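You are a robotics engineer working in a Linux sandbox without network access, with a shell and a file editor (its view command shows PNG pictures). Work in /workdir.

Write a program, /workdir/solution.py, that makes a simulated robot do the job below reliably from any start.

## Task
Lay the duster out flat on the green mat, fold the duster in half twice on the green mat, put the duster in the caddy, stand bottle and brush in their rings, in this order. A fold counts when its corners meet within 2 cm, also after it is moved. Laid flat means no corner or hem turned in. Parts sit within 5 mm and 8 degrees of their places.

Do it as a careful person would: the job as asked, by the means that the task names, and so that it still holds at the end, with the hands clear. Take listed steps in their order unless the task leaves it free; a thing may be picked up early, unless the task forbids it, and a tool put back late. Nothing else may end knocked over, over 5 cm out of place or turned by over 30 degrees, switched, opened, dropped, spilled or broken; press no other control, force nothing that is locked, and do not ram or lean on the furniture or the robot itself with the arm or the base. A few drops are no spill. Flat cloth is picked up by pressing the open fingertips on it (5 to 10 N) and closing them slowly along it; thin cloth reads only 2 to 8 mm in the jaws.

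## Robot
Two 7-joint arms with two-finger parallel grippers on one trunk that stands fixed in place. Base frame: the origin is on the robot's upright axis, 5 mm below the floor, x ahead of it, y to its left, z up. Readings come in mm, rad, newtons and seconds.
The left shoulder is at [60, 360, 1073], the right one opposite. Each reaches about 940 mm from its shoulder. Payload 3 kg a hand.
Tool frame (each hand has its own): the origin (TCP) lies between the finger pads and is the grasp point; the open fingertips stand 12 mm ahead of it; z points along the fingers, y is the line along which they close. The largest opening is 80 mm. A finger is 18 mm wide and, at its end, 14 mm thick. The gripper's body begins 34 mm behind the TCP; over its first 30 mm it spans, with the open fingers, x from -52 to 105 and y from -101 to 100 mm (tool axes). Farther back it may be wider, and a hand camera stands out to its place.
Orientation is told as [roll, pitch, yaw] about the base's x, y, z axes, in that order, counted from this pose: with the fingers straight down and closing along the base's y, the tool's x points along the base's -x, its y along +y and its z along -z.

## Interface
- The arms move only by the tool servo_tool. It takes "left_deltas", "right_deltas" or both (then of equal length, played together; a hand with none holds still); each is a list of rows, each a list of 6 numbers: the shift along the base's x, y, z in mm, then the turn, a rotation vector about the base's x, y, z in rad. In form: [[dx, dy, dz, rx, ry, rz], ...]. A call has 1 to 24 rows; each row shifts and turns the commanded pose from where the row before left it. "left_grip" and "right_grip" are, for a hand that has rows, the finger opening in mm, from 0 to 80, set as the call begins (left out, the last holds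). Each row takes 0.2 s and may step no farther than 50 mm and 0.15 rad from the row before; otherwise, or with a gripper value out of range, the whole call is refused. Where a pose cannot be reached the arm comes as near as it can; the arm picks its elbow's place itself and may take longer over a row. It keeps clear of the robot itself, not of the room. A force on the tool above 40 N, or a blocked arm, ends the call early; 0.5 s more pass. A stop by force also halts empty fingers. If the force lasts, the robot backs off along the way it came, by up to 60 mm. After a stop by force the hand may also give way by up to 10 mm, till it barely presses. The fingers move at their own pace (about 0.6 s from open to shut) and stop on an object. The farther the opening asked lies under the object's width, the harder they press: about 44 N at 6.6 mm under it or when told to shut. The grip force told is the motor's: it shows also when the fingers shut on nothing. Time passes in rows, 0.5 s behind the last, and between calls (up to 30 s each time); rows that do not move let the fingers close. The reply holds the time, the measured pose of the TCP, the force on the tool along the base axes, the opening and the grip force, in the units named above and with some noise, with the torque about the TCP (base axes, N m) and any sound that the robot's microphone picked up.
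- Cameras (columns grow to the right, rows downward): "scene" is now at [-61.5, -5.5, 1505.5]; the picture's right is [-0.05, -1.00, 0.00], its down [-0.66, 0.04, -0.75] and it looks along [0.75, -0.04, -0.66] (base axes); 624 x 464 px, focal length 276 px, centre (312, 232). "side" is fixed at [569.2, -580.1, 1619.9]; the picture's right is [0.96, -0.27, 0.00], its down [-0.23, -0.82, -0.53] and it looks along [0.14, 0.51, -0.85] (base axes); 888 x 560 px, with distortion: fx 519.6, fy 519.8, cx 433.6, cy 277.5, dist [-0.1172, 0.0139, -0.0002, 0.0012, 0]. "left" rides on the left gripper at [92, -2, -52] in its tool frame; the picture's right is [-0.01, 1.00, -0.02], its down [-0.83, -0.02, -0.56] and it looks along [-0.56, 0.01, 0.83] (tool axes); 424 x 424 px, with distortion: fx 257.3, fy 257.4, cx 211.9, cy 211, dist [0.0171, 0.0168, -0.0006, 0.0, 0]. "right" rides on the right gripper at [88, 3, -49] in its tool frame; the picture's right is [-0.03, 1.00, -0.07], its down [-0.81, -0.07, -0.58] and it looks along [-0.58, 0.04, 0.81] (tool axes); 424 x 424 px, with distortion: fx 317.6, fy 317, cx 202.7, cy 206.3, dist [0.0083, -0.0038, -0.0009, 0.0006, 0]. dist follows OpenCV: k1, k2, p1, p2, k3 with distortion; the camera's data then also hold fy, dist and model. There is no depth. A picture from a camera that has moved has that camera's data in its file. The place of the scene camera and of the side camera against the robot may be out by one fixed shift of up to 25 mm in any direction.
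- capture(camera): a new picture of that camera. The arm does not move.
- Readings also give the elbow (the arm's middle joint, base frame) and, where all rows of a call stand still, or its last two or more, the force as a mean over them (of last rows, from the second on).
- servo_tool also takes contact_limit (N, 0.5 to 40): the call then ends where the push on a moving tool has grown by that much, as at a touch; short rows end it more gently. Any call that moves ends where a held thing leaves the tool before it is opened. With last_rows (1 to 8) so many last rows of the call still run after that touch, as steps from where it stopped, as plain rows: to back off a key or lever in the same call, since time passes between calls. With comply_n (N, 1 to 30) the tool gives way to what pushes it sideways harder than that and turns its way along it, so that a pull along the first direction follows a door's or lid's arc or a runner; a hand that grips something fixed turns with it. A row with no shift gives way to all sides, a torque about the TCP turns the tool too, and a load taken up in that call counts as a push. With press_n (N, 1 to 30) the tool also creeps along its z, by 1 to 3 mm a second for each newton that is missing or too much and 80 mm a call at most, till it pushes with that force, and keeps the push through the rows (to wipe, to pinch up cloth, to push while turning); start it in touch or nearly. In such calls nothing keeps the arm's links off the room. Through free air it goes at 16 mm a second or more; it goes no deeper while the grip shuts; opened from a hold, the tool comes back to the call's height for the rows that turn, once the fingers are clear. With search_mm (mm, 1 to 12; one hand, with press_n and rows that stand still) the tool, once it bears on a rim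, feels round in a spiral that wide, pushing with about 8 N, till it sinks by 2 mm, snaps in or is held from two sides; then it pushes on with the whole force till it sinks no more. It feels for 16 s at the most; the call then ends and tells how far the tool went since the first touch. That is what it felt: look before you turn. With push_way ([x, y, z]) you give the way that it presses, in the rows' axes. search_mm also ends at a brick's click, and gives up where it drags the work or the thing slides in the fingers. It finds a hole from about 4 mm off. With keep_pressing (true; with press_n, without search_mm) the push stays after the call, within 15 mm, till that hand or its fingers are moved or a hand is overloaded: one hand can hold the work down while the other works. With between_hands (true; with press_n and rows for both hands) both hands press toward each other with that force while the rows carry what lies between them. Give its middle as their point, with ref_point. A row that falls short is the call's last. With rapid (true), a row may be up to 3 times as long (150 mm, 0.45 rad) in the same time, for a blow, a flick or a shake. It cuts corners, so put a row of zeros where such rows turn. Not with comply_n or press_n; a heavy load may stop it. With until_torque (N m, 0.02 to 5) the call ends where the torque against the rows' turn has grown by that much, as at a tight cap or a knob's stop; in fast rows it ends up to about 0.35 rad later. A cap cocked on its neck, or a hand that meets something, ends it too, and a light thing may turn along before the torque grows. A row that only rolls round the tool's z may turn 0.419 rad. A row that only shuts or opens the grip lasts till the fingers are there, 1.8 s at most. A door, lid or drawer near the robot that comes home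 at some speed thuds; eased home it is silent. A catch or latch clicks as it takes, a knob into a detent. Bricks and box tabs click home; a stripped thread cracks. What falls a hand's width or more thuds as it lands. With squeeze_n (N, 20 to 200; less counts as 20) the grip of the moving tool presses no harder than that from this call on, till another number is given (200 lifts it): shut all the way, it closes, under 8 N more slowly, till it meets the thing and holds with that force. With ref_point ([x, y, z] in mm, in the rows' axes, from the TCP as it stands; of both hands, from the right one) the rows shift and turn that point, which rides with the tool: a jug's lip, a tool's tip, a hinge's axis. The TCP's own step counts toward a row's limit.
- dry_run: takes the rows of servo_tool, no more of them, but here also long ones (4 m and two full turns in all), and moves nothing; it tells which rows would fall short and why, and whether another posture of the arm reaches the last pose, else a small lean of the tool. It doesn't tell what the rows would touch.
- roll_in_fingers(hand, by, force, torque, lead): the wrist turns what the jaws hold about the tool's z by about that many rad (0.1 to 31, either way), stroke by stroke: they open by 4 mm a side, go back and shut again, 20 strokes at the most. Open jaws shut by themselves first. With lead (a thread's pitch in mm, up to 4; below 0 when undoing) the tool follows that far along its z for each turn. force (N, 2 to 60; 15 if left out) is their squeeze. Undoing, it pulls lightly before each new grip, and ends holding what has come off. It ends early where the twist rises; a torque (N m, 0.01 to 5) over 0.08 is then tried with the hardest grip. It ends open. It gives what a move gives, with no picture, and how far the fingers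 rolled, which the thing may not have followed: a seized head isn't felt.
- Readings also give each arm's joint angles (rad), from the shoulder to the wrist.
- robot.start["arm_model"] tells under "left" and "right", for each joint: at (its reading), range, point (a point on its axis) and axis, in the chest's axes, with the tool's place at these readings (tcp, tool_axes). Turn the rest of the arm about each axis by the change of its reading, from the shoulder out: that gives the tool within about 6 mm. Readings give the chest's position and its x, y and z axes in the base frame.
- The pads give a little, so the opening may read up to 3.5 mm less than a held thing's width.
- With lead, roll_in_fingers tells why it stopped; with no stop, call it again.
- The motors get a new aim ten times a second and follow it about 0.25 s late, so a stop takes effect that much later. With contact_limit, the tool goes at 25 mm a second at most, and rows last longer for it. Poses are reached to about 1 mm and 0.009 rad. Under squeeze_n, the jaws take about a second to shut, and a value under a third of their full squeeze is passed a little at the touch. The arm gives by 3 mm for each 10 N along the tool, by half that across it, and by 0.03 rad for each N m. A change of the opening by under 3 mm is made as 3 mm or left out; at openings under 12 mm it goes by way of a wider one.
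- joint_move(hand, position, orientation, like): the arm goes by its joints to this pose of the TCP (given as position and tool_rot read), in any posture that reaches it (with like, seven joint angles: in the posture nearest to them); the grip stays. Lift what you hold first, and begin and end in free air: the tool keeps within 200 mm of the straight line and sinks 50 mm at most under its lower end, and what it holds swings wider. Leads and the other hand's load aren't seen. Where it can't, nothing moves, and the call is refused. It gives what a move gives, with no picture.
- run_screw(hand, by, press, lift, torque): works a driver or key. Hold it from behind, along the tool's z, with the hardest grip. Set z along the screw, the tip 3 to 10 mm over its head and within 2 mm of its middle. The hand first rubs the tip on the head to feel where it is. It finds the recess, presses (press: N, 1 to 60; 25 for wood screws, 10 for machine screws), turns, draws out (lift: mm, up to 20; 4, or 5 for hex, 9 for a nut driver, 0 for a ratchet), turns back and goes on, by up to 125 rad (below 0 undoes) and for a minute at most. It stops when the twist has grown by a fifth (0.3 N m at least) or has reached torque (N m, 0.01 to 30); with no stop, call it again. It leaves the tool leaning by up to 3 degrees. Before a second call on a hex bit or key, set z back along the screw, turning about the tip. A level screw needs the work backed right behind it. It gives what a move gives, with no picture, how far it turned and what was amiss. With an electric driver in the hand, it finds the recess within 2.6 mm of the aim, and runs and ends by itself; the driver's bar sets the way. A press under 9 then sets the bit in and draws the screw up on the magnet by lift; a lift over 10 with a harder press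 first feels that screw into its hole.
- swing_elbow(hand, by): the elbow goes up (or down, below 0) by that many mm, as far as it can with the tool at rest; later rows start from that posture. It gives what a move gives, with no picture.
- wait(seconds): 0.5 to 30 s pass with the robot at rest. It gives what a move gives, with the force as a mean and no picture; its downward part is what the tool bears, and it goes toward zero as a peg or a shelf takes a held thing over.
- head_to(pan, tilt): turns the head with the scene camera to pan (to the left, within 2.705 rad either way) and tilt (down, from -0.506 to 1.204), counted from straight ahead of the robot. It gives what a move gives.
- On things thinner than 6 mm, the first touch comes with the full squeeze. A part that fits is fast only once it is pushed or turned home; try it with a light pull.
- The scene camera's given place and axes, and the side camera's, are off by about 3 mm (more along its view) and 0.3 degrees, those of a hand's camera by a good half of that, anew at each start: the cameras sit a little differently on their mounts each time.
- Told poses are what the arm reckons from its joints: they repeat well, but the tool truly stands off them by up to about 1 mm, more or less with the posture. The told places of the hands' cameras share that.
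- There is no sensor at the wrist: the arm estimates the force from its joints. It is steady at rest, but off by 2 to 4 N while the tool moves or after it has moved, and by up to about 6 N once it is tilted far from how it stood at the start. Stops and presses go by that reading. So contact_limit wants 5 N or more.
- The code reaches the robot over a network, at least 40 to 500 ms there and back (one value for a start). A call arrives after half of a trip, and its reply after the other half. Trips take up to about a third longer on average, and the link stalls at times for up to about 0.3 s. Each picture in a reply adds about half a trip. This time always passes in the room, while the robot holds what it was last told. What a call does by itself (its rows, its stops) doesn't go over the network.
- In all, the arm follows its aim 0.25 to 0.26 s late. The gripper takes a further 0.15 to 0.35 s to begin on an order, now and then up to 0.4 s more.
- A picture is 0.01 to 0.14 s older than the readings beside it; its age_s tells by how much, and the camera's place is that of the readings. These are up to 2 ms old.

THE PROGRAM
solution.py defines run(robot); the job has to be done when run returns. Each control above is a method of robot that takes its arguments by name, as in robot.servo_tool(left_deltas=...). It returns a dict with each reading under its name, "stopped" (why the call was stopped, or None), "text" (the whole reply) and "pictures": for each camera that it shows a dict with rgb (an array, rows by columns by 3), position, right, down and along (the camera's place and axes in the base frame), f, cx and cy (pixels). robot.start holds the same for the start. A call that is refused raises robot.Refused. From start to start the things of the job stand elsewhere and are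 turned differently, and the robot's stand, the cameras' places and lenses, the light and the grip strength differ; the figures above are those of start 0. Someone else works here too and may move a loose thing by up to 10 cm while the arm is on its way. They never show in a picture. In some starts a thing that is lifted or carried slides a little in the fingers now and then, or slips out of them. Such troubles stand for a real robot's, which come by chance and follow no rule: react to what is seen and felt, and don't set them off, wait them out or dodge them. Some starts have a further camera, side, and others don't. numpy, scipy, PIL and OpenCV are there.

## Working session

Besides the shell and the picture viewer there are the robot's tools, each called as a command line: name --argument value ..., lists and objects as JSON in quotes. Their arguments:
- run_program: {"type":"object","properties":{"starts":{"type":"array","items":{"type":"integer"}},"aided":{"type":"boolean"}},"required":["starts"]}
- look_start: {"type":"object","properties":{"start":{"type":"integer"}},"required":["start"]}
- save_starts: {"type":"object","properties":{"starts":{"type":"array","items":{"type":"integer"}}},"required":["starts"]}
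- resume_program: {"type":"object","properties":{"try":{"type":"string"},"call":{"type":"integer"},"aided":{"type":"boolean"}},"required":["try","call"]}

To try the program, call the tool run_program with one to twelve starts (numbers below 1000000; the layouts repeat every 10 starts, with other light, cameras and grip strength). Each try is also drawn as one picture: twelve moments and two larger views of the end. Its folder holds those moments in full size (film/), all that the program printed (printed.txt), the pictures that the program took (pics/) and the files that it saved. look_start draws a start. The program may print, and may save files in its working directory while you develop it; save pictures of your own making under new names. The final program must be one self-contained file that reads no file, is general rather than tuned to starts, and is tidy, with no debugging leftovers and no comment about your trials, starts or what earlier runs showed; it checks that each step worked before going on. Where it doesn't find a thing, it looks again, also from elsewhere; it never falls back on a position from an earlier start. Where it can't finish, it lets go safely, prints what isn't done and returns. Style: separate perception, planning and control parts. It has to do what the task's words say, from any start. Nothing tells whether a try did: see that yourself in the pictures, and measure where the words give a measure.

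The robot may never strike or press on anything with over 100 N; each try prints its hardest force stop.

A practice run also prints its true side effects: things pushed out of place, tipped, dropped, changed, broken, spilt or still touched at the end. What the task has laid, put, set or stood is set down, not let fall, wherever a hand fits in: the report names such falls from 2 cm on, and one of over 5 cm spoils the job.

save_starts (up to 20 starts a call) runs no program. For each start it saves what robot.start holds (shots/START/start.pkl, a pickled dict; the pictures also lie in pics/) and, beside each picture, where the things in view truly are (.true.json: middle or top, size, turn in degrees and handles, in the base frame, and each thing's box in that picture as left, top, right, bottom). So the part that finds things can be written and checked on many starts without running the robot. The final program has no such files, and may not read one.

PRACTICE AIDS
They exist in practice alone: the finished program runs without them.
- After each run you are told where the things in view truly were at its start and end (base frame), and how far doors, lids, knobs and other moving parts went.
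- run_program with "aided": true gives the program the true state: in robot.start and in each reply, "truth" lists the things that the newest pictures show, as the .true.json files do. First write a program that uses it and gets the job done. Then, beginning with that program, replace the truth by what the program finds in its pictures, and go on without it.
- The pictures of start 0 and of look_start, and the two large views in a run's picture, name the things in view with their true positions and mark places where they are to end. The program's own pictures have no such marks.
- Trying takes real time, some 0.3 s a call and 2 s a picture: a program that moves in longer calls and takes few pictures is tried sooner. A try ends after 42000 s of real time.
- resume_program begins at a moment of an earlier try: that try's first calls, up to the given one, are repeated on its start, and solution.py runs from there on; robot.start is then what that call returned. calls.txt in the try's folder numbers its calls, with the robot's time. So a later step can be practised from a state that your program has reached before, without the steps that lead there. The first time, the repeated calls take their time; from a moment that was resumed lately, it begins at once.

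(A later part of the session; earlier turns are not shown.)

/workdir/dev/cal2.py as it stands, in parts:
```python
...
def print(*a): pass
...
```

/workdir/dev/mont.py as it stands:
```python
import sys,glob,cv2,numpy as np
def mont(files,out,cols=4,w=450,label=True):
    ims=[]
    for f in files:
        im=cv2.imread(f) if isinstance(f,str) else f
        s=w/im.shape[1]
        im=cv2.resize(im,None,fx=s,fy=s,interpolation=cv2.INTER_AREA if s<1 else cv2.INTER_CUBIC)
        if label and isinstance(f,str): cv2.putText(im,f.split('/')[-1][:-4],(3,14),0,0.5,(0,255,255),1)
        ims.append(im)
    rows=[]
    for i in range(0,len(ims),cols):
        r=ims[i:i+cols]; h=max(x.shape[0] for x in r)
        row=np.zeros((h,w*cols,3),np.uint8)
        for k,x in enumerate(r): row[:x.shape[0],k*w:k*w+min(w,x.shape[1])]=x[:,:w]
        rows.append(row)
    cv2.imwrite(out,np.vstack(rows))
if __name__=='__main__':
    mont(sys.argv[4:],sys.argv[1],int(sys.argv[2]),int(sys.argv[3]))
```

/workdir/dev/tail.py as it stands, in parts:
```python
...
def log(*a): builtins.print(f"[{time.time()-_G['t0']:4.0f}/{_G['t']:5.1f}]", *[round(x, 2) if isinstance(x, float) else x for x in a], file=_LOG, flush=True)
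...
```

```bash
cd /workdir && cat > dev/fs.py <<'E'
import sys,glob,re
for d in sorted(glob.glob(f'/workdir/runs/{sys.argv[1]}_*')):
    L=open(d+'/log.txt').read().split('\n'); out=[]; on=False; tugs=0
    for l in L:
        l=re.sub(r'^\[.*?\] *','',l)
        if l.startswith('tug'): tugs+=1
        if l.startswith('hems'): on=True
        if l.startswith('TRUE'):
            g=re.findall(r'\d\d:\d+/\d+',l)
            if on and g and ('-a' in sys.argv or 'peek' not in l): out.append(l.split()[1]+' '+' '.join(g)+' top'+re.search(r'top (\d+)',l)[1])
        elif l.startswith('scooped'): out.append('scooped '+' '.join(re.findall(r'\((\d+\.\d), array',l)))
        elif re.match('STOP|SETBACK|.*Error|.*Setback|in bay|stow|strayed T|stood|posture|say',l): out.append(re.sub(' +',' ',l.replace('array',''))[:130])
    print('==',d.split('start')[-1],'tugs',tugs); print('\n'.join(out))
E
python dev/fs.py 034
```

```text
== 43 tugs 7
scooped 2.9 2.9
v13 01:12/8 23:17/14 top22
v14 01:12/8 23:29/8 top17
scooped 5.0
v16 01:11/8 02:15/10 03:12/10 12:18/4 13:13/3 23:8/6 top42
v17 01:12/9 02:25/13 03:17/12 12:30/7 13:22/11 23:11/5 top30
v18 01:14/11 02:25/13 03:16/12 12:31/7 13:23/11 23:11/5 top29
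stow right 0.21 [-247.4 -54.7] Place(centre=([-31. , 265.3]), yaw=0.4010797759987452)
scooped 9.0
v19 01:15/14 02:25/23 03:18/17 12:26/23 13:25/23 23:11/10 top52
in bay [-1.3 -0.9] 0.02 [165. 144. 164. 150.] [-2.4 -1.5]
== 45 tugs 6
scooped 2.9 3.1
v12 01:24/11 23:29/28 top29
v13 01:24/12 23:33/24 top25
scooped 5.0
v15 01:16/14 02:34/31 03:23/22 12:29/21 13:26/23 23:23/21 top48
v16 01:16/15 02:28/25 03:19/19 12:23/13 13:24/22 23:22/20 top38
v17 01:17/15 02:28/24 03:19/19 12:24/14 13:26/24 23:22/20 top38
stow left 0.95 [-245.3 -27.7] Place(centre=([ -9.5, 288.6]), yaw=0.18069530257415867)
scooped 9.0
v18 01:20/19 02:25/20 03:11/8 12:21/1 13:22/17 23:20/19 top54
in bay [-2.5 1.4] 0.02 [162. 155. 172. 162.] [-3.1 -0.4]
== 46 tugs 7
scooped 2.9 3.2
v13 01:25/21 23:16/14 top25
v14 01:25/21 23:21/14 top21
scooped 4.9
v16 01:20/20 02:19/12 03:9/6 12:23/16 13:25/23 23:20/18 top46
v17 01:25/22 02:24/11 03:9/7 12:38/16 13:34/29 23:23/17 top28
v18 01:24/21 02:24/11 03:9/6 12:37/16 13:33/27 23:22/17 top32
stow left 0.71 [-239.3 -31.6] Place(centre=([-63.8, 326.5]), yaw=-0.009305205777463077)
scooped 12.1
v19 01:20/20 02:20/17 03:8/5 12:25/21 13:26/24 23:17/16 top57
in bay [-25.8 0.4] 0.02 [150. 152. 166. 160.] [-26. 2.]
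== 48 tugs 6
posture left [ 0.1 0.5 0.7 2.3 -1.9 0.9 0.8] [ 1.3 0.4 -0.5 2.3 -1.7 0.5 0.9] [-0.2 -0.1 -2.2] False
scooped 2.8 3.0
v12 01:26/25 23:12/10 top21
v13 01:27/26 23:12/11 top19
v14 01:27/26 23:11/9 top19
scooped 5.0
v16 01:25/25 02:17/7 03:13/11 12:26/21 13:29/28 23:19/17 top36
v17 01:27/26 02:23/9 03:9/9 12:39/29 13:32/31 23:24/17 top29
v18 01:26/25 02:23/9 03:10/9 12:39/30 13:31/30 23:24/17 top30
stow left 0.76 [-244.4 -34.6] Place(centre=([ -6.1, 309.5]), yaw=0.042732431018109196)
scooped 9.8
v19 01:23/23 02:20/16 03:9/7 12:34/32 13:31/30 23:18/16 top47
in bay [-4. 4.4] -0.02 [164. 147. 166. 148.] [-3.2 6.4]
== 52 tugs 6
scooped 2.7 2.7
v12 01:20/11 23:12/7 top23
v13 01:19/9 23:26/5 top20
v14 01:19/9 23:26/4 top20
v15 01:20/10 23:10/6 top20
scooped 4.8
v17 01:13/11 02:23/22 03:19/18 12:18/11 13:13/8 23:7/6 top42
v18 01:18/12 02:30/28 03:21/21 12:31/17 13:24/13 23:12/10 top33
v19 01:19/12 02:30/28 03:22/21 12:29/17 13:23/13 23:11/10 top35
stow left 0.6 [-246.7 -30.8] Place(centre=([-79.7, 324.6]), yaw=-0.015422052417087606)
scooped 9.2
v20 01:10/6 02:36/36 03:24/24 12:30/30 13:19/18 23:14/14 top52
in bay [-2.7 2. ] -0.05 [169. 156. 156. 160.] [-2.4 4.8]
```

```bash
cd /workdir && for s in 48 46 45; do echo == $s; sed -n '/hems/,/at edge/p' runs/034_start$s/log.txt | grep -v 'no plan' | sed -E 's/^\[[^]]*\]//; s/array//g; s/ +/ /g; s/\[ /[/g; s/, /,/g' | cut -c1-170 | head -10; done; ls runs/034_start48 | tr '\n' ' '; python dev/mont.py tmp/a.png 4 360 runs/034_start48/v{09,12,16,19}.png runs/034_start46/v{10,13,16,19}.png runs/034_start45/v{09,12,15,18}.png
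```

```text
== 48
 hems {'left': ([-237.4,94.5]),'right': ([-233.4,-164.5])}
 posture left [0.1 0.5 0.7 2.3 -1.9 0.9 0.8] [1.3 0.4 -0.5 2.3 -1.7 0.5 0.9] [-0.2 -0.1 -2.2] False
 scooped [(2.8,([-199.9,-164. ,37.1]),([-10.,0.,-2.])),(3.0,([-203.2,94.7,38.2]),([10.,0.,0.]))]
 TRUE peek [[-222,-176,52],[66,-189,3],[75,124,5],[-217,119,51]] open 0.92 top 52
 corner right [-12. -194.5] [-27.8 -191.6]
 corner left [-12. 124.5] [-21.6 118.9]
 release [[-21.0,-1.0],[-12.0,-1.0]] [(2.8,([-57.3,-174.3,27.7])),(2.9,([-49.6,100.9,27.5]))]
 TRUE peek [[-51,-187,53],[-39,-189,3],[-29,120,6],[-41,126,41]] open 0.46 top 53 01:51/12 23:38/14
 TRUE v12 [[-12,-183,9],[-37,-188,3],[-27,120,5],[-19,126,12]] open 0.5 top 21 01:26/25 23:12/10
 quad [-91.9 -34.9] 0.02 [158. 326. 158. 320.] [1. 3. 5. 10.] 7 0.5
== 46
 hems {'left': ([-232. ,96.5]),'right': ([-232.9,-162.5])}
 scooped [(2.9,([-199.2,-162.7,35.7]),([-10.,-0.,-2.])),(3.2,([-198.8,95.2,39.4]),([10.,0.,0.]))]
 TRUE peek [[-215,-181,50],[73,-185,3],[77,127,7],[-212,118,54]] open 0.93 top 54
 corner right [-11. -192.5] [-22.9 -181.2]
 corner left [-11. 126.5] [-23.1 127.9]
 release [[-15.0,6.0],[-16.0,6.0]] [(2.9,([-51.8,-162.5,29.7])),(3.0,([-51.5,108.7,28.1]))]
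 TRUE peek [[-46,-182,48],[-26,-182,3],[-22,125,8],[-49,132,48]] open 0.46 top 49 01:49/20 23:49/28
 TRUE v13 [[-5,-178,17],[-26,-181,3],[-27,130,5],[-14,134,14]] open 0.5 top 25 01:25/21 23:16/14
 quad [-91.1 -26. ] 0.02 [157. 320. 160. 331.] [3. 1. 0. 3.] 6 0.51
 TRUE v14 [[69,42,17],[71,21,3],[-232,36,-16],[-240,48,-1]] open 0.49 top 21 01:25/21 23:21/14
== 45
 hems {'left': ([-234.9,97. ]),'right': ([-233.9,-162. ])}
 scooped [(2.9,([-199.9,-163.2,36.8]),([9.,-0.,4.])),(3.1,([-200.3,97. ,38.9]),([10.,-0.,-0.]))]
 TRUE peek [[-219,-186,44],[72,-191,3],[74,123,7],[-212,111,55]] open 0.96 top 55
 corner right [-12. -192.] [-24.6 -190. ]
 corner left [-12. 127.] [-31.4 124.7]
 release [[-16.0,-0.0],[-25.0,-0.0]] [(2.9,([-54.2,-168.7,28.5])),(2.9,([-62.6,103.2,28.5]))]
 TRUE peek [[-49,-193,45],[-36,-184,3],[-35,126,9],[-63,117,48]] open 0.47 top 49 01:45/16 23:49/29
 TRUE v12 [[-21,-188,24],[-31,-184,3],[-40,128,4],[-13,122,14]] open 0.5 top 29 01:24/11 23:29/28
 quad [-91.8 -31.1] -0.03 [164. 319. 159. 336.] [4. 2. 2. 3.] 4 0.52
 TRUE v13 [[71,41,24],[68,29,3],[-239,21,-12],[-237,45,11]] open 0.51 top 25 01:24/12 23:33/24
c10.png c11.png c15.png calls.txt film film.png log.txt pics printed.txt solution.py v01.png v02.png v03.png v04.png v05.png v06.png v07.png v08.png v09.png v12.png v13.png v14.png v16.png v17.png v18.png v19.png views.pkl 
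```

View /workdir/tmp/a.png

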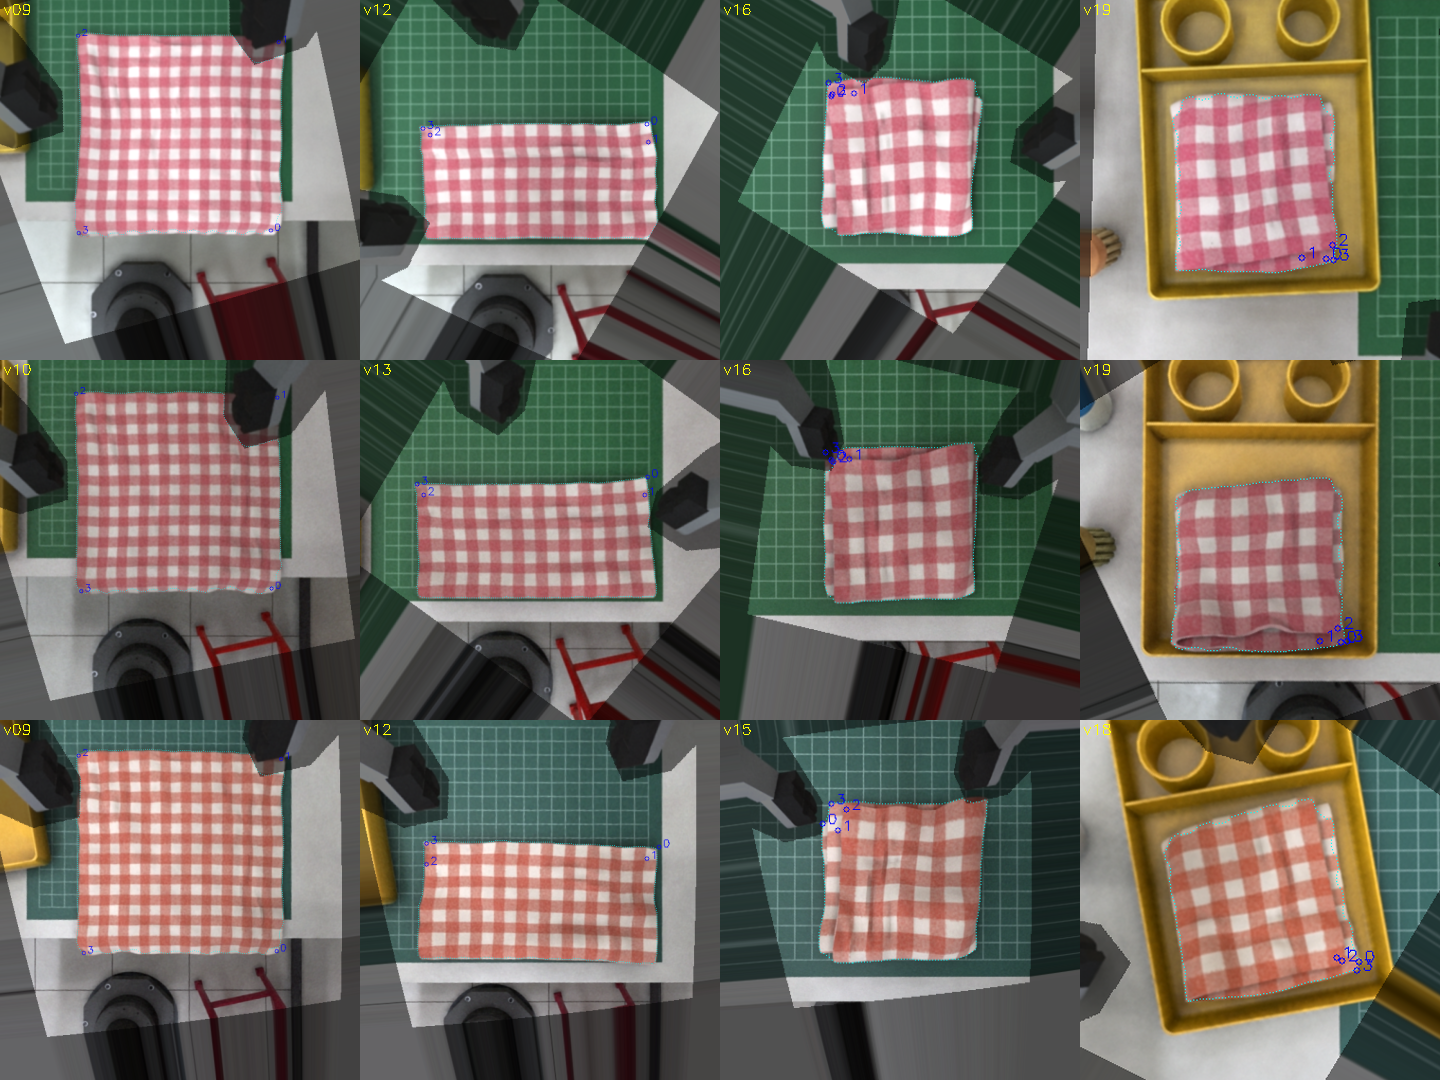

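```bash
cd /workdir && cat > dev/st.py <<'E'
import sys,glob,re,numpy as np
Q=int(sys.argv[2]) if len(sys.argv)>2 else 2
for d in sorted(glob.glob(f'/workdir/runs/{sys.argv[1]}_*')):
    print('==',d.split('start')[-1]); yaw=0; n=0; bay=0; k=0
    for l in open(d+'/log.txt'):
        if 'stow' in l and 'yaw=' in l: bay=float(re.search(r'yaw=([-\d.e]+)',l)[1]); k=1
        m=re.search(r'TRUE (\S+) (\[\[.*?\]\])',l)
        if not m or len(re.findall(r'\d\d:\d+/',l))<6: continue
        C=np.array(eval(m[2]),float)
        if m[1]!='peek': n+=1
        if k: k+=1
        yaw=(Q*np.pi/2 if n>1 else 0)+(bay if k>2 else 0)
        c,s=np.cos(yaw),np.sin(yaw); D=(C-C[1])@np.array([[c,-s,0],[s,c,0],[0,0,1]])
        print(m[1],*[D[i].round().astype(int).tolist() for i in (0,3,2)])
E
python dev/st.py 034 | tr -d ' '; ls runs/034_start43/pics/*.png | tail -8;  python dev/mont.py tmp/a.png 4 400 $(for s in 43 52; do ls runs/034_start$s/pics/*{left,right}.png | sort | tail -2; done) $(for s in 43 48; do ls runs/034_start$s/c*.png | head -2; done)
```

```text
==43
peek[7,-5,9][-2,-2,27][-7,-8,34]
v16[7,-5,7][1,4,13][-2,-2,18]
v17[9,-2,8][4,9,19][0,7,29]
v18[10,-4,9][7,8,20][2,6,30]
peek[2,2,15][-2,11,16][-15,13,38]
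peek[-12,19,19][-18,31,21][-40,32,30]
peek[5,13,29][2,22,26][-12,25,44]
v19[12,6,4][6,22,9][-4,22,13]
==45
peek[3,12,15][14,-2,37][-9,-21,58]
v15[4,12,8][23,1,13][13,-18,20]
v16[4,14,6][21,5,10][9,-10,19]
v17[6,14,7][23,4,10][10,-11,20]
peek[-1,19,15][9,8,34][-14,-7,48]
peek[-24,27,9][-14,18,32][-35,-2,36]
peek[-5,26,18][4,18,38][-22,2,59]
v18[5,18,7][12,13,14][-1,-1,21]
==46
peek[-2,20,12][0,18,26][-19,9,39]
v16[-1,20,2][4,23,9][-10,12,17]
v17[8,20,13][12,26,19][-2,16,34]
v18[7,20,12][11,25,18][-3,16,33]
peek[14,28,4][14,32,10][-5,38,35]
peek[15,28,7][13,31,12][-22,44,34]
peek[16,27,5][15,30,10][-12,40,31]
v19[0,20,3][-3,24,9][-16,14,13]
==48
peek[-3,26,1][8,17,14][-10,18,31]
v16[-3,26,0][8,27,7][-7,20,15]
v17[-3,26,5][5,31,9][-12,26,26]
v18[-2,25,4][6,29,8][-11,27,25]
peek[6,25,-7][10,27,2][-15,33,21]
peek[4,29,-2][5,32,7][-25,34,17]
peek[5,26,-5][5,30,1][-20,35,16]
v19[1,23,1][2,30,6][-15,28,12]
==52
peek[3,-10,17][-2,2,24][-7,3,35]
v17[6,-10,7][0,8,10][-6,9,14]
v18[10,-7,14][3,12,20][-6,15,26]
v19[9,-8,15][3,12,19][-6,15,24]
peek[-5,1,25][-6,18,22][-12,22,22]
peek[-18,12,23][-18,30,22][-29,35,20]
peek[-8,9,27][-8,25,22][-17,31,22]
v20[4,-5,8][-6,18,6][-18,24,7]
runs/034_start43/pics/167_right.png
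runs/034_start43/pics/175_right.png
runs/034_start43/pics/178_scene.png
runs/034_start43/pics/180_left.png
runs/034_start43/pics/182_left.png
runs/034_start43/pics/184_left.png
runs/034_start43/pics/193_right.png
runs/034_start43/pics/200_left.png
```

View /workdir/tmp/a.png

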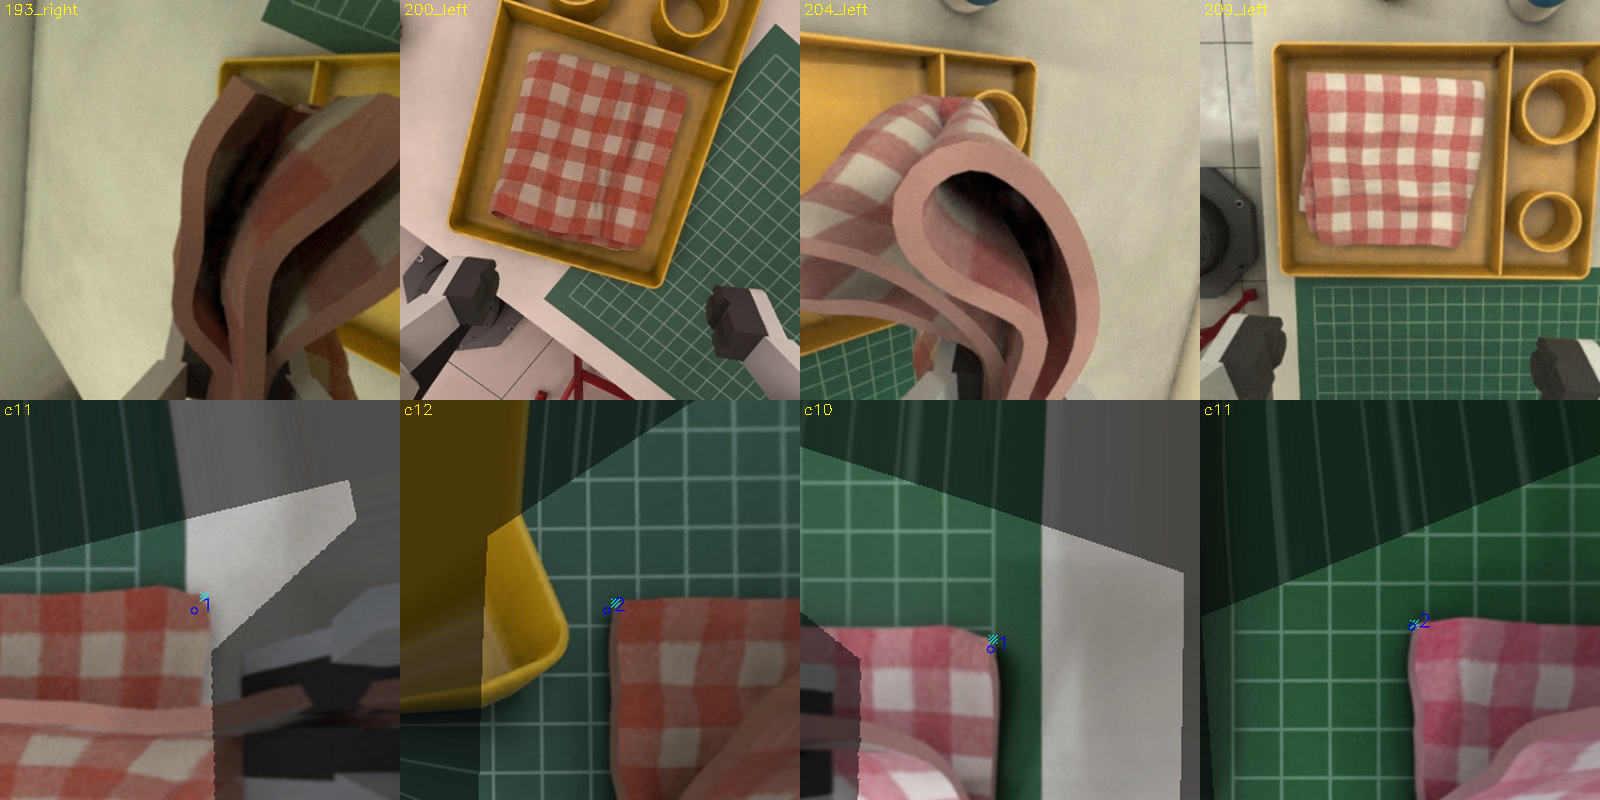

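```bash
cd /workdir && cat > dev/f1.py <<'E'
import sys,glob,re,numpy as np
from numpy import array
def nums(s): return [float(x) for x in re.findall(r'-?\d+\.?\d*',s)]
for r in sys.argv[1:]:
  for d in sorted(glob.glob(f'/workdir/runs/{r}_*')):
    L=[re.sub(r'^\[.*?\] *','',l) for l in open(d+'/log.txt')]
    i=[k for k,l in enumerate(L) if l.startswith('hems')]
    if not i: continue
    i=i[0]; T=lambda l: np.array(eval(re.search(r'(\[\[.*?\]\])',l)[1]))
    try:
        C0=T([l for l in L[:i] if l.startswith('TRUE')][-1]); h=nums(L[i]); j=[k for k,l in enumerate(L) if l.startswith('release')][0]
        sc=nums([l for l in L[i:] if l.startswith('scooped')][0]); Cs=T([l for l in L[i:] if l.startswith('TRUE')][0])
        rel=nums(L[j].split(']] ')[1]); Cr,Cf=[T(l) for l in L[j:] if l.startswith('TRUE')][:2]
        seen=[nums(l)[2:] or [np.nan] for l in L[i:j] if l.startswith('corner')][-2:]
    except Exception as e: print(d,e); continue
    o=[]
    for k,(n,f,hx) in enumerate(((0,1,h[2]),(3,2,h[0]))):
        o.append(f"hem {hx:.0f} ({C0[n,0]},{C0[n,2]}) tcp {sc[1+7*k]:.0f} l0 {np.hypot(Cs[n,0]-sc[1+7*k],Cs[n,2]-sc[3+7*k]):.0f} l {Cr[n,2]-rel[3+4*k]:.0f} seen-b {seen[k][0]-Cr[f,0]:+.0f} b-x {Cr[f,0]-rel[1+4*k]:.0f} t-x {Cf[n,0]-rel[1+4*k]:.0f} gap {(Cf[n]-Cf[f]).tolist()}".replace(', ',','))
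    print(d[-2:],' | '.join(o))
E
python dev/f1.py 030 034; diff <(sed -n '/^FIRST_ARC/,/^STACK/p;/def scoop/,/^$/p' runs/030_start40/solution.py) <(sed -n '/^FIRST_ARC/,/^STACK/p;/def scoop/,/^$/p' solution.py)
```

```text
/workdir/runs/030_start40 list index out of range
/workdir/runs/030_start41 list index out of range
/workdir/runs/030_start42 list index out of range
/workdir/runs/030_start44 list index out of range
/workdir/runs/030_start47 list index out of range
/workdir/runs/030_start48 list index out of range
/workdir/runs/030_start49 list index out of range
43 hem -239 (-234,-7) tcp -204 l0 11 l 7 seen-b +2 b-x 23 t-x 19 gap [-4,-7,9] | hem -238 (-233,-3) tcp -205 l0 11 l 8 seen-b +4 b-x 30 t-x 38 gap [8,-10,10]
45 hem -234 (-233,-14) tcp -200 l0 20 l 16 seen-b +11 b-x 18 t-x 33 gap [10,-4,21] | hem -235 (-234,-5) tcp -200 l0 20 l 20 seen-b +4 b-x 28 t-x 50 gap [27,-6,10]
46 hem -233 (-230,-21) tcp -199 l0 21 l 18 seen-b +3 b-x 26 t-x 47 gap [21,3,14] | hem -232 (-232,-13) tcp -199 l0 20 l 20 seen-b -1 b-x 30 t-x 38 gap [13,4,9]
48 hem -233 (-234,-23) tcp -200 l0 27 l 25 seen-b +11 b-x 18 t-x 45 gap [25,5,6] | hem -237 (-235,-10) tcp -203 l0 19 l 14 seen-b +7 b-x 21 t-x 31 gap [8,6,7]
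52 hem -243 (-228,-14) tcp -209 l0 1 l 0 seen-b +1 b-x 23 t-x 18 gap [-10,-4,17] | hem -238 (-233,-1) tcp -204 l0 15 l 14 seen-b +1 b-x 27 t-x 29 gap [2,-7,9]
2c2
< SECOND_ARC = ((-280, 55, 0.85), (-246, 100, 1.2), (-190, 130, 1.5), (-120, 126, 1.7), (-62, 84, 1.7), (-32, 42, 1.9))
---
> SECOND_ARC = ((-280, 55, 0.85), (-246, 100, 1.2), (-190, 130, 1.5), (-120, 126, 1.7), (-62, 84, 1.6), (-36, 42, 1.9))
```

```bash
cd /workdir && for s in 40 41 42 44 47 48; do echo == $s; sed -n '/hems/,/at edge/p' runs/030_start$s/log.txt | grep -v -E 'no plan|quad' | sed -E 's/^\[[^]]*\]//; s/array//g; s/ +/ /g; s/\[ /[/g; s/, /,/g; s/open.*//' | cut -c1-120 | sed -n '1,3p;5,6p'; done; sed -n '/def scoop(self, plans/,/def fold_twice/p' runs/030_start40/solution.py | head -70
```

```text
== 40
 hems {'left': ([-233.6,93.5]),'right': ([-237.6,-165.5])}
 scooped [(3.1,([-203.7,-165. ,38.3]),([9.,-0.,4.])),(2.8,([-200.9,93.2,38.5]),([10.,0.,0.]))]
 TRUE peek [[-213,-188,46],[78,-203,3],[82,113,10],[-210,109,53]] 
 TRUE peek [[-213,-195,46],[78,-203,3],[82,113,10],[-209,117,53]] 
 corner right [-14.5 -195.5] [-11.9 -194.6]
== 41
 hems {'left': ([-233.8,97. ]),'right': ([-232.8,-162. ])}
 scooped [(2.9,([-198.5,-162. ,38.2]),([-10.,0.,-2.])),(2.9,([-200. ,96.2,38.2]),([10.,0.,0.]))]
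 TRUE peek [[-210,-181,49],[78,-182,3],[76,127,5],[-209,113,54]] 
 TRUE peek [[-211,-191,49],[78,-182,3],[76,127,5],[-209,123,55]] 
 corner right [-10.5 -192. ] [-21.4 -179.8]
== 42
 hems {'left': ([-234.7,93.5]),'right': ([-240.7,-165.5])}
 scooped [(2.8,([-206.9,-164.7,38.3]),([-10.,-0.,-2.])),(2.8,([-200.7,93.6,38.5]),([10.,0.,0.]))]
 TRUE peek [[-217,-185,47],[71,-193,3],[81,121,7],[-208,110,52]] 
 TRUE peek [[-216,-195,48],[71,-193,3],[81,121,7],[-209,119,53]] 
 corner right [-12. -195.5] [-12. -181.3]
== 44
 hems {'left': ([-229.3,78.9]),'right': ([-233.3,-180.1])}
 scooped [(2.9,([-199.4,-180.6,38.2]),([-10.,-0.,-2.])),(2.9,([-198.2,77.9,38.9]),([10.,0.,0.]))]
 TRUE peek [[-210,-201,35],[85,-211,2],[88,105,4],[-207,93,46]] 
 TRUE peek [[-210,-208,35],[85,-211,2],[88,105,4],[-207,102,46]] 
 corner right [-10.5 -210.1] [-7.2 -206. ]
== 47
 hems {'left': ([-233.7,93.5]),'right': ([-236.8,-165.5])}
 scooped [(2.9,([-202. ,-165.2,38.4]),([9.,-0.,4.])),(2.9,([-200.8,93. ,37.9]),([10.,-0.,-0.]))]
 TRUE peek [[-212,-190,46],[78,-202,2],[82,116,8],[-209,112,52]] 
 TRUE peek [[-212,-198,46],[78,-202,2],[82,116,8],[-209,119,52]] 
 corner right [-13.5 -195.5] [-18.6 -193.4]
== 48
 hems {'left': ([-231.6,94.5]),'right': ([-235.6,-164.5])}
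 scooped [(2.9,([-201.2,-164.2,38.7]),([-10.,-0.,-2.])),(2.9,([-198.8,95. ,38.3]),([10.,-0.,0.]))]
 TRUE peek [[-211,-183,48],[81,-195,2],[87,121,4],[-208,112,46]] 
 TRUE peek [[-212,-193,48],[81,-195,2],[87,121,4],[-208,123,46]] 
 corner right [-12. -194.5] [-12.4 -189.8]
    def scoop(self, plans, ply):
        """Takes the overhanging hem into the jaws."""
        rig, hands = self.rig, [plan.hand for plan in plans]
        for plan in plans:
            self.approach(plan, alone=plan is plans[0])
        rig.move({plan.hand: plan.poses[1:SCOOP_POSES - 1] for plan in plans}, step=20)
        rig.move({plan.hand: [plan.poses[SCOOP_POSES - 1]] for plan in plans}, step=10)
        rig.pause(hands, 2, grip=0)
        log("scooped", [(rig.opening(hand), rig.pose(hand).point, (rig.pose(hand).axes[1] * 10).round()) for hand in hands])  #D
        peek(self, hands)  #D
        if min(map(rig.opening, hands)) < ply.thickness:
            raise Setback("the jaws missed the hem")

    def fold(self, plans, far_corners, ply):
        """Takes the hem over, aiming by the far corners as the hands' cameras see them on the way."""
        rig, hands = self.rig, [plan.hand for plan in plans]
        self.scoop(plans, ply)
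        if len(plans) == 2:
            rig.glide({hand: [shifted(rig.aims[hand], 14 * SIDE[hand] * LEFT)] for hand in hands}, step=1.5, contact_limit=5)
            log("taut", [(rig.pose(plan.hand).point[1] - plan.poses[0].point[1]).round(1) for plan in plans], [rig.reading[f"{hand}_ft_force"] for hand in hands])  #D
            peek(self, [])  #D
        slack = {plan.hand: (rig.aims[plan.hand].point - plan.poses[0].point) * LEFT for plan in plans}
        rig.move({plan.hand: [shifted(pose, slack[plan.hand]) for pose in plan.poses[SCOOP_POSES:-1]] for plan in plans}, step=18)
        misses = {}
        for plan in plans:
            view, seen = rig.look(plan.hand), []
            for y in far_corners[plan.hand]:
                expected = np.array([plan.poses[-2].point[0] - ply.path[-2][0], y])
                corner = find_corner(view, self.table, expected, (1.0, np.sign(y - plan.poses[0].point[1])), ply.height)
                log("corner", plan.hand, expected, corner)  #D
                seen += [] if corner is None else [corner - expected]
            if seen:
                misses[plan.hand] = np.mean(seen, axis=0)
        mean = np.mean(list(misses.values()) or [np.zeros(2)], axis=0)
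        rig.move({plan.hand: [shifted(plan.poses[-1], slack[plan.hand] + (misses.get(plan.hand, mean)[0], mean[1], 0))] for plan in plans}, step=12)
        log("release", [(rig.opening(hand), rig.pose(hand).point, (rig.pose(hand).axes[:, 2] * 10).round()) for hand in hands])  #D
        peek(self, hands)  #D
        rig.pause(hands, 2, grip=ply.release)
        rig.rise(hands, 70, step=12)

    def fold_once(self, quad):
        lane = self.lane()
        goals = np.array([(self.table.edge - SHEET.overhang, lane + SIDE[hand] * DUSTER_SIDE / 2) for hand in HANDS])
        self.stroke(self.planner.haul(quad.corners[[0, 3]], goals).plans, 0.0, 10, 6, 12)
        self.duster = np.array([self.table.edge + 60, lane])
        quad = self.see_quad(220, SHEET)
        hems = {hand: near_hem(quad.outline, goal[1] - SIDE[hand] * FOLD_INSET) for hand, goal in zip(HANDS, goals)}
        log("hems", hems)  #D
        pair = self.planner.fold_sheet(hems, DUSTER_SIDE / 2 + 8 - self.table.mat_half[0])
        self.fold(pair.plans, {hand: [goal[1]] for hand, goal in zip(HANDS, goals)}, SHEET)
        self.duster = np.array([-90.0, lane])
        return self.see_quad(190, STRIP)

    def fold_twice(self, quad):
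```

```bash
cd /workdir && cat > dev/f2.py <<'E'
import sys,glob,re,numpy as np
def nums(s): return [float(x) for x in re.findall(r'-?\d+\.?\d*',s)]
T=lambda l: np.array(eval(re.search(r'(\[\[.*?\]\])',l)[1]))
for r in sys.argv[1:]:
  for d in sorted(glob.glob(f'/workdir/runs/{r}_*')):
    L=[re.sub(r'^\[.*?\] *','',l) for l in open(d+'/log.txt')]
    s=[k for k,l in enumerate(L) if l.startswith('scooped')]
    if len(s)<2: continue
    i=s[1]; e=[l for l in L[:i] if l.startswith('at edge')][-1]; Q=T(e); C0=T([l for l in L[:i] if l.startswith('TRUE')][-1]); sc=nums(L[i])
    tr=[l for l in L[i:] if l.startswith('TRUE')]; Cs=T(tr[0]); k=[j for j,l in enumerate(tr) if 'peek' not in l][0]; Cr,Cf=T(tr[k-1]),T(tr[k])
    m=lambda C:(C[2:].mean(0)-C[:2].mean(0)).round().astype(int)
    fh=[nums(l) for l in L[i:] if l.startswith('far hem')]
    print(d[-12:].replace('start',''),f"seen near-far: left {Q[0,1]-Q[1,1]:+.0f} right {Q[3,1]-Q[2,1]:+.0f} | true dy: edge {m(C0)[1]:+d} scooped {m(Cs)[1]:+d} release {m(Cr)[1]:+d} final {m(Cf)[1]:+d} | far {Q[1:3,0].mean():.0f} tcp {sc[1]:.0f} seen {fh[-1][-1]-fh[-1][0] if fh else 0:+.0f} dx {m(Cf)[0]:+d}")
E
python dev/f2.py 030 034; python dev/mont.py tmp/a.png 5 300 runs/034_start43/v14.png runs/034_start45/v13.png runs/034_start46/v14.png runs/034_start48/v14.png runs/034_start52/v15.png  runs/034_start43/v16.png runs/034_start45/v15.png runs/034_start46/v16.png runs/034_start48/v16.png runs/034_start52/v17.png
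```

```text
/030_40 seen near-far: left -7 right -8 | true dy: edge -3 scooped -14 release -2 final +2 | far 82 tcp -200 seen +0 dx -14
/030_41 seen near-far: left -2 right +5 | true dy: edge +10 scooped -8 release -24 final -22 | far 66 tcp -198 seen +0 dx +4
/030_42 seen near-far: left +1 right +5 | true dy: edge +15 scooped -9 release +6 final +12 | far 70 tcp -198 seen +0 dx -6
/030_44 seen near-far: left -3 right -3 | true dy: edge +4 scooped -22 release -16 final -5 | far 72 tcp -198 seen +0 dx +12
/030_47 seen near-far: left -6 right -5 | true dy: edge -4 scooped -14 release -17 final -8 | far 78 tcp -201 seen +0 dx -2
/030_48 seen near-far: left +4 right +9 | true dy: edge +18 scooped -3 release +3 final +6 | far 68 tcp -199 seen +0 dx +0
/030_49 seen near-far: left -9 right -3 | true dy: edge +0 scooped -12 release -6 final -2 | far 72 tcp -201 seen +0 dx -2
/034_43 seen near-far: left +6 right +3 | true dy: edge +9 scooped -2 release -2 final +4 | far 74 tcp -201 seen +12 dx -4
/034_45 seen near-far: left -1 right +0 | true dy: edge -2 scooped -12 release -18 final -14 | far 79 tcp -198 seen +8 dx +16
/034_46 seen near-far: left +5 right +8 | true dy: edge +10 scooped +0 release +4 final +8 | far 72 tcp -199 seen +7 dx -2
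/034_48 seen near-far: left -1 right +6 | true dy: edge +17 scooped +3 release +4 final +10 | far 68 tcp -202 seen +13 dx +2
/034_52 seen near-far: left -10 right +3 | true dy: edge +6 scooped -6 release +8 final +14 | far 70 tcp -200 seen +4 dx -6
```

View /workdir/tmp/a.png

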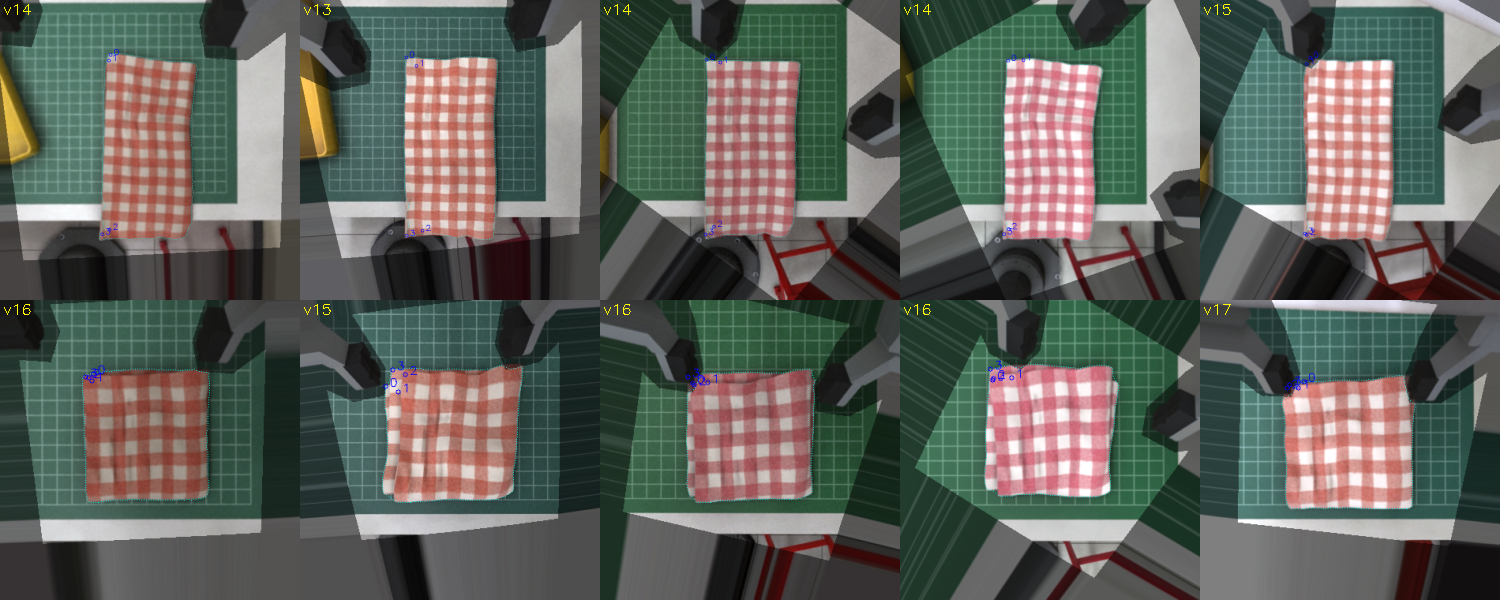

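```bash
cd /workdir && cat > dev/f2.py <<'E'
import sys,glob,re,numpy as np
def nums(s): return [float(x) for x in re.findall(r'-?\d+\.?\d*',s)]
T=lambda l: np.array(eval(re.search(r'(\[\[.*?\]\])',l)[1]))
for r in sys.argv[1:]:
  for d in sorted(glob.glob(f'/workdir/runs/{r}_*')):
    L=[re.sub(r'^\[.*?\] *','',l) for l in open(d+'/log.txt')]
    s=[k for k,l in enumerate(L) if l.startswith('scooped')]
    if len(s)<2: continue
    i=s[1]; e=[l for l in L[:i] if l.startswith('at edge')][-1]; Q=T(e); C0=T([l for l in L[:i] if l.startswith('TRUE')][-1]); sc=nums(L[i])
    tr=[l for l in L[i:] if l.startswith('TRUE')]; Cs=T(tr[0]); k=[j for j,l in enumerate(tr) if 'peek' not in l][0]; Cr,Cf=T(tr[k-1]),T(tr[k])
    rl=[l for l in L[i:] if l.startswith('release')][0]; p=np.array(nums(rl[rl.index('array'):])[:3])
    f=lambda v:str(np.round(v).astype(int).tolist()).replace(' ','')
    print(d[-11:].replace('start',''),f"sk{sc[5]:+.0f} far moved {(Cf-C0)[:2,1].mean():+.0f} hand moved {p[1]-sc[2]:+.0f} | near-hand y: edge {f(C0[2:,1]-sc[2])} scooped {f(Cs[2:,1]-sc[2])} rel {f(Cr[2:]-p)} final {f(Cf[2:,:2]-p[:2])} far {f(Cf[:2,:2]-p[:2])}")
E
python dev/f2.py 030 034
```

```text
030_40 sk-0 far moved -2 hand moved +2 | near-hand y: edge [70,76] scooped [60,66] rel [[11,67,-8],[15,71,-12]] final [[14,71],[17,76]] far [[32,71],[28,73]]
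030_41 sk+0 far moved +10 hand moved -12 | near-hand y: edge [72,76] scooped [53,58] rel [[12,64,7],[40,58,-17]] final [[28,64],[43,65]] far [[33,88],[30,84]]
030_42 sk-0 far moved +6 hand moved +10 | near-hand y: edge [81,81] scooped [57,57] rel [[18,70,-9],[30,65,-18]] final [[18,75],[31,73]] far [[31,64],[29,60]]
030_44 sk+0 far moved +0 hand moved -5 | near-hand y: edge [78,85] scooped [39,70] rel [[-44,59,2],[39,71,-15]] final [[35,76],[44,78]] far [[30,82],[25,82]]
030_47 sk-0 far moved -0 hand moved -7 | near-hand y: edge [75,81] scooped [65,71] rel [[24,67,2],[32,74,-14]] final [[28,80],[36,82]] far [[34,88],[32,89]]
030_48 sk+0 far moved +3 hand moved -2 | near-hand y: edge [86,82] scooped [66,60] rel [[14,80,2],[34,68,-16]] final [[24,80],[35,76]] far [[30,72],[29,70]]
030_49 sk+0 far moved +2 hand moved +0 | near-hand y: edge [79,83] scooped [64,75] rel [[0,75,17],[26,78,-13]] final [[20,79],[30,82]] far [[28,83],[26,83]]
034_43 sk+0 far moved +4 hand moved +0 | near-hand y: edge [71,78] scooped [59,67] rel [[16,64,-7],[21,70,-14]] final [[21,70],[24,76]] far [[30,67],[23,72]]
034_45 sk-0 far moved +10 hand moved -0 | near-hand y: edge [54,78] scooped [47,65] rel [[8,52,21],[31,71,0]] final [[30,55],[40,74]] far [[21,85],[17,73]]
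034_46 sk+0 far moved +2 hand moved +0 | near-hand y: edge [68,80] scooped [56,70] rel [[11,64,0],[30,73,-13]] final [[20,67],[34,78]] far [[29,75],[30,55]]
034_48 sk-0 far moved +4 hand moved +0 | near-hand y: edge [73,80] scooped [60,65] rel [[16,67,-9],[34,66,-26]] final [[19,69],[34,76]] far [[23,75],[26,49]]
034_52 sk-0 far moved -8 hand moved +0 | near-hand y: edge [79,80] scooped [67,69] rel [[22,74,-4],[27,73,-16]] final [[23,80],[29,79]] far [[35,61],[29,71]]
```

```bash
cd /workdir && sed -i '$d' dev/f2.py && cat >> dev/f2.py <<'E'
    hem=nums([l for l in L[:i] if l.startswith('hem ')][-1])[0]
    print(d[-11:].replace('start',''),f"seen NL {sc[1]-Q[0,0]:.0f} mid {sc[1]-hem:.0f} NR {sc[1]-Q[3,0]:.0f} FL {sc[1]-Q[1,0]+312:.0f} FR {sc[1]-Q[2,0]+312:.0f} true near {f(sc[1]-C0[2:,0])} z {f(C0[2:,2])} far {f(sc[1]-C0[[1,0],0]+312)} final {f(Cf[2:,0]-p[0])} mean {Cf[2:,0].mean()-p[0]:.0f} relx {p[0]:.0f}")
E
python dev/f2.py 030 034
```

```text
030_40 seen NL 38 mid 40 NR 42 FL 30 FR 31 true near [38,39] z [-16,11] far [41,39] final [14,17] mean 16 relx -30
030_41 seen NL 38 mid 33 NR 29 FL 38 FR 57 true near [36,41] z [-9,-5] far [49,45] final [28,43] mean 35 relx -40
030_42 seen NL 42 mid 40 NR 37 FL 35 FR 52 true near [40,44] z [-4,4] far [47,45] final [18,31] mean 24 relx -33
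030_44 seen NL 40 mid 40 NR 35 FL 37 FR 48 true near [30,36] z [-27,2] far [46,44] final [35,44] mean 40 relx -41
030_47 seen NL 35 mid 43 NR 46 FL 32 FR 33 true near [44,39] z [-2,10] far [42,40] final [28,36] mean 32 relx -38
030_48 seen NL 40 mid 38 NR 36 FL 36 FR 53 true near [35,36] z [-2,6] far [42,42] final [24,35] mean 30 relx -36
030_49 seen NL 39 mid 44 NR 43 FL 38 FR 40 true near [34,34] z [-19,12] far [42,39] final [20,30] mean 25 relx -32
034_43 seen NL 43 mid 42 NR 43 FL 26 FR 48 true near [36,33] z [-17,11] far [39,33] final [21,24] mean 22 relx -21
034_45 seen NL 34 mid 43 NR 48 FL 37 FR 33 true near [41,39] z [-12,11] far [46,43] final [30,40] mean 35 relx -28
034_46 seen NL 37 mid 38 NR 38 FL 40 FR 43 true near [33,41] z [-16,-1] far [42,44] final [20,34] mean 27 relx -29
034_48 seen NL 40 mid 43 NR 42 FL 34 FR 51 true near [27,33] z [2,8] far [38,41] final [19,34] mean 26 relx -19
034_52 seen NL 38 mid 43 NR 47 FL 43 FR 40 true near [40,34] z [1,9] far [46,43] final [23,29] mean 26 relx -35
```

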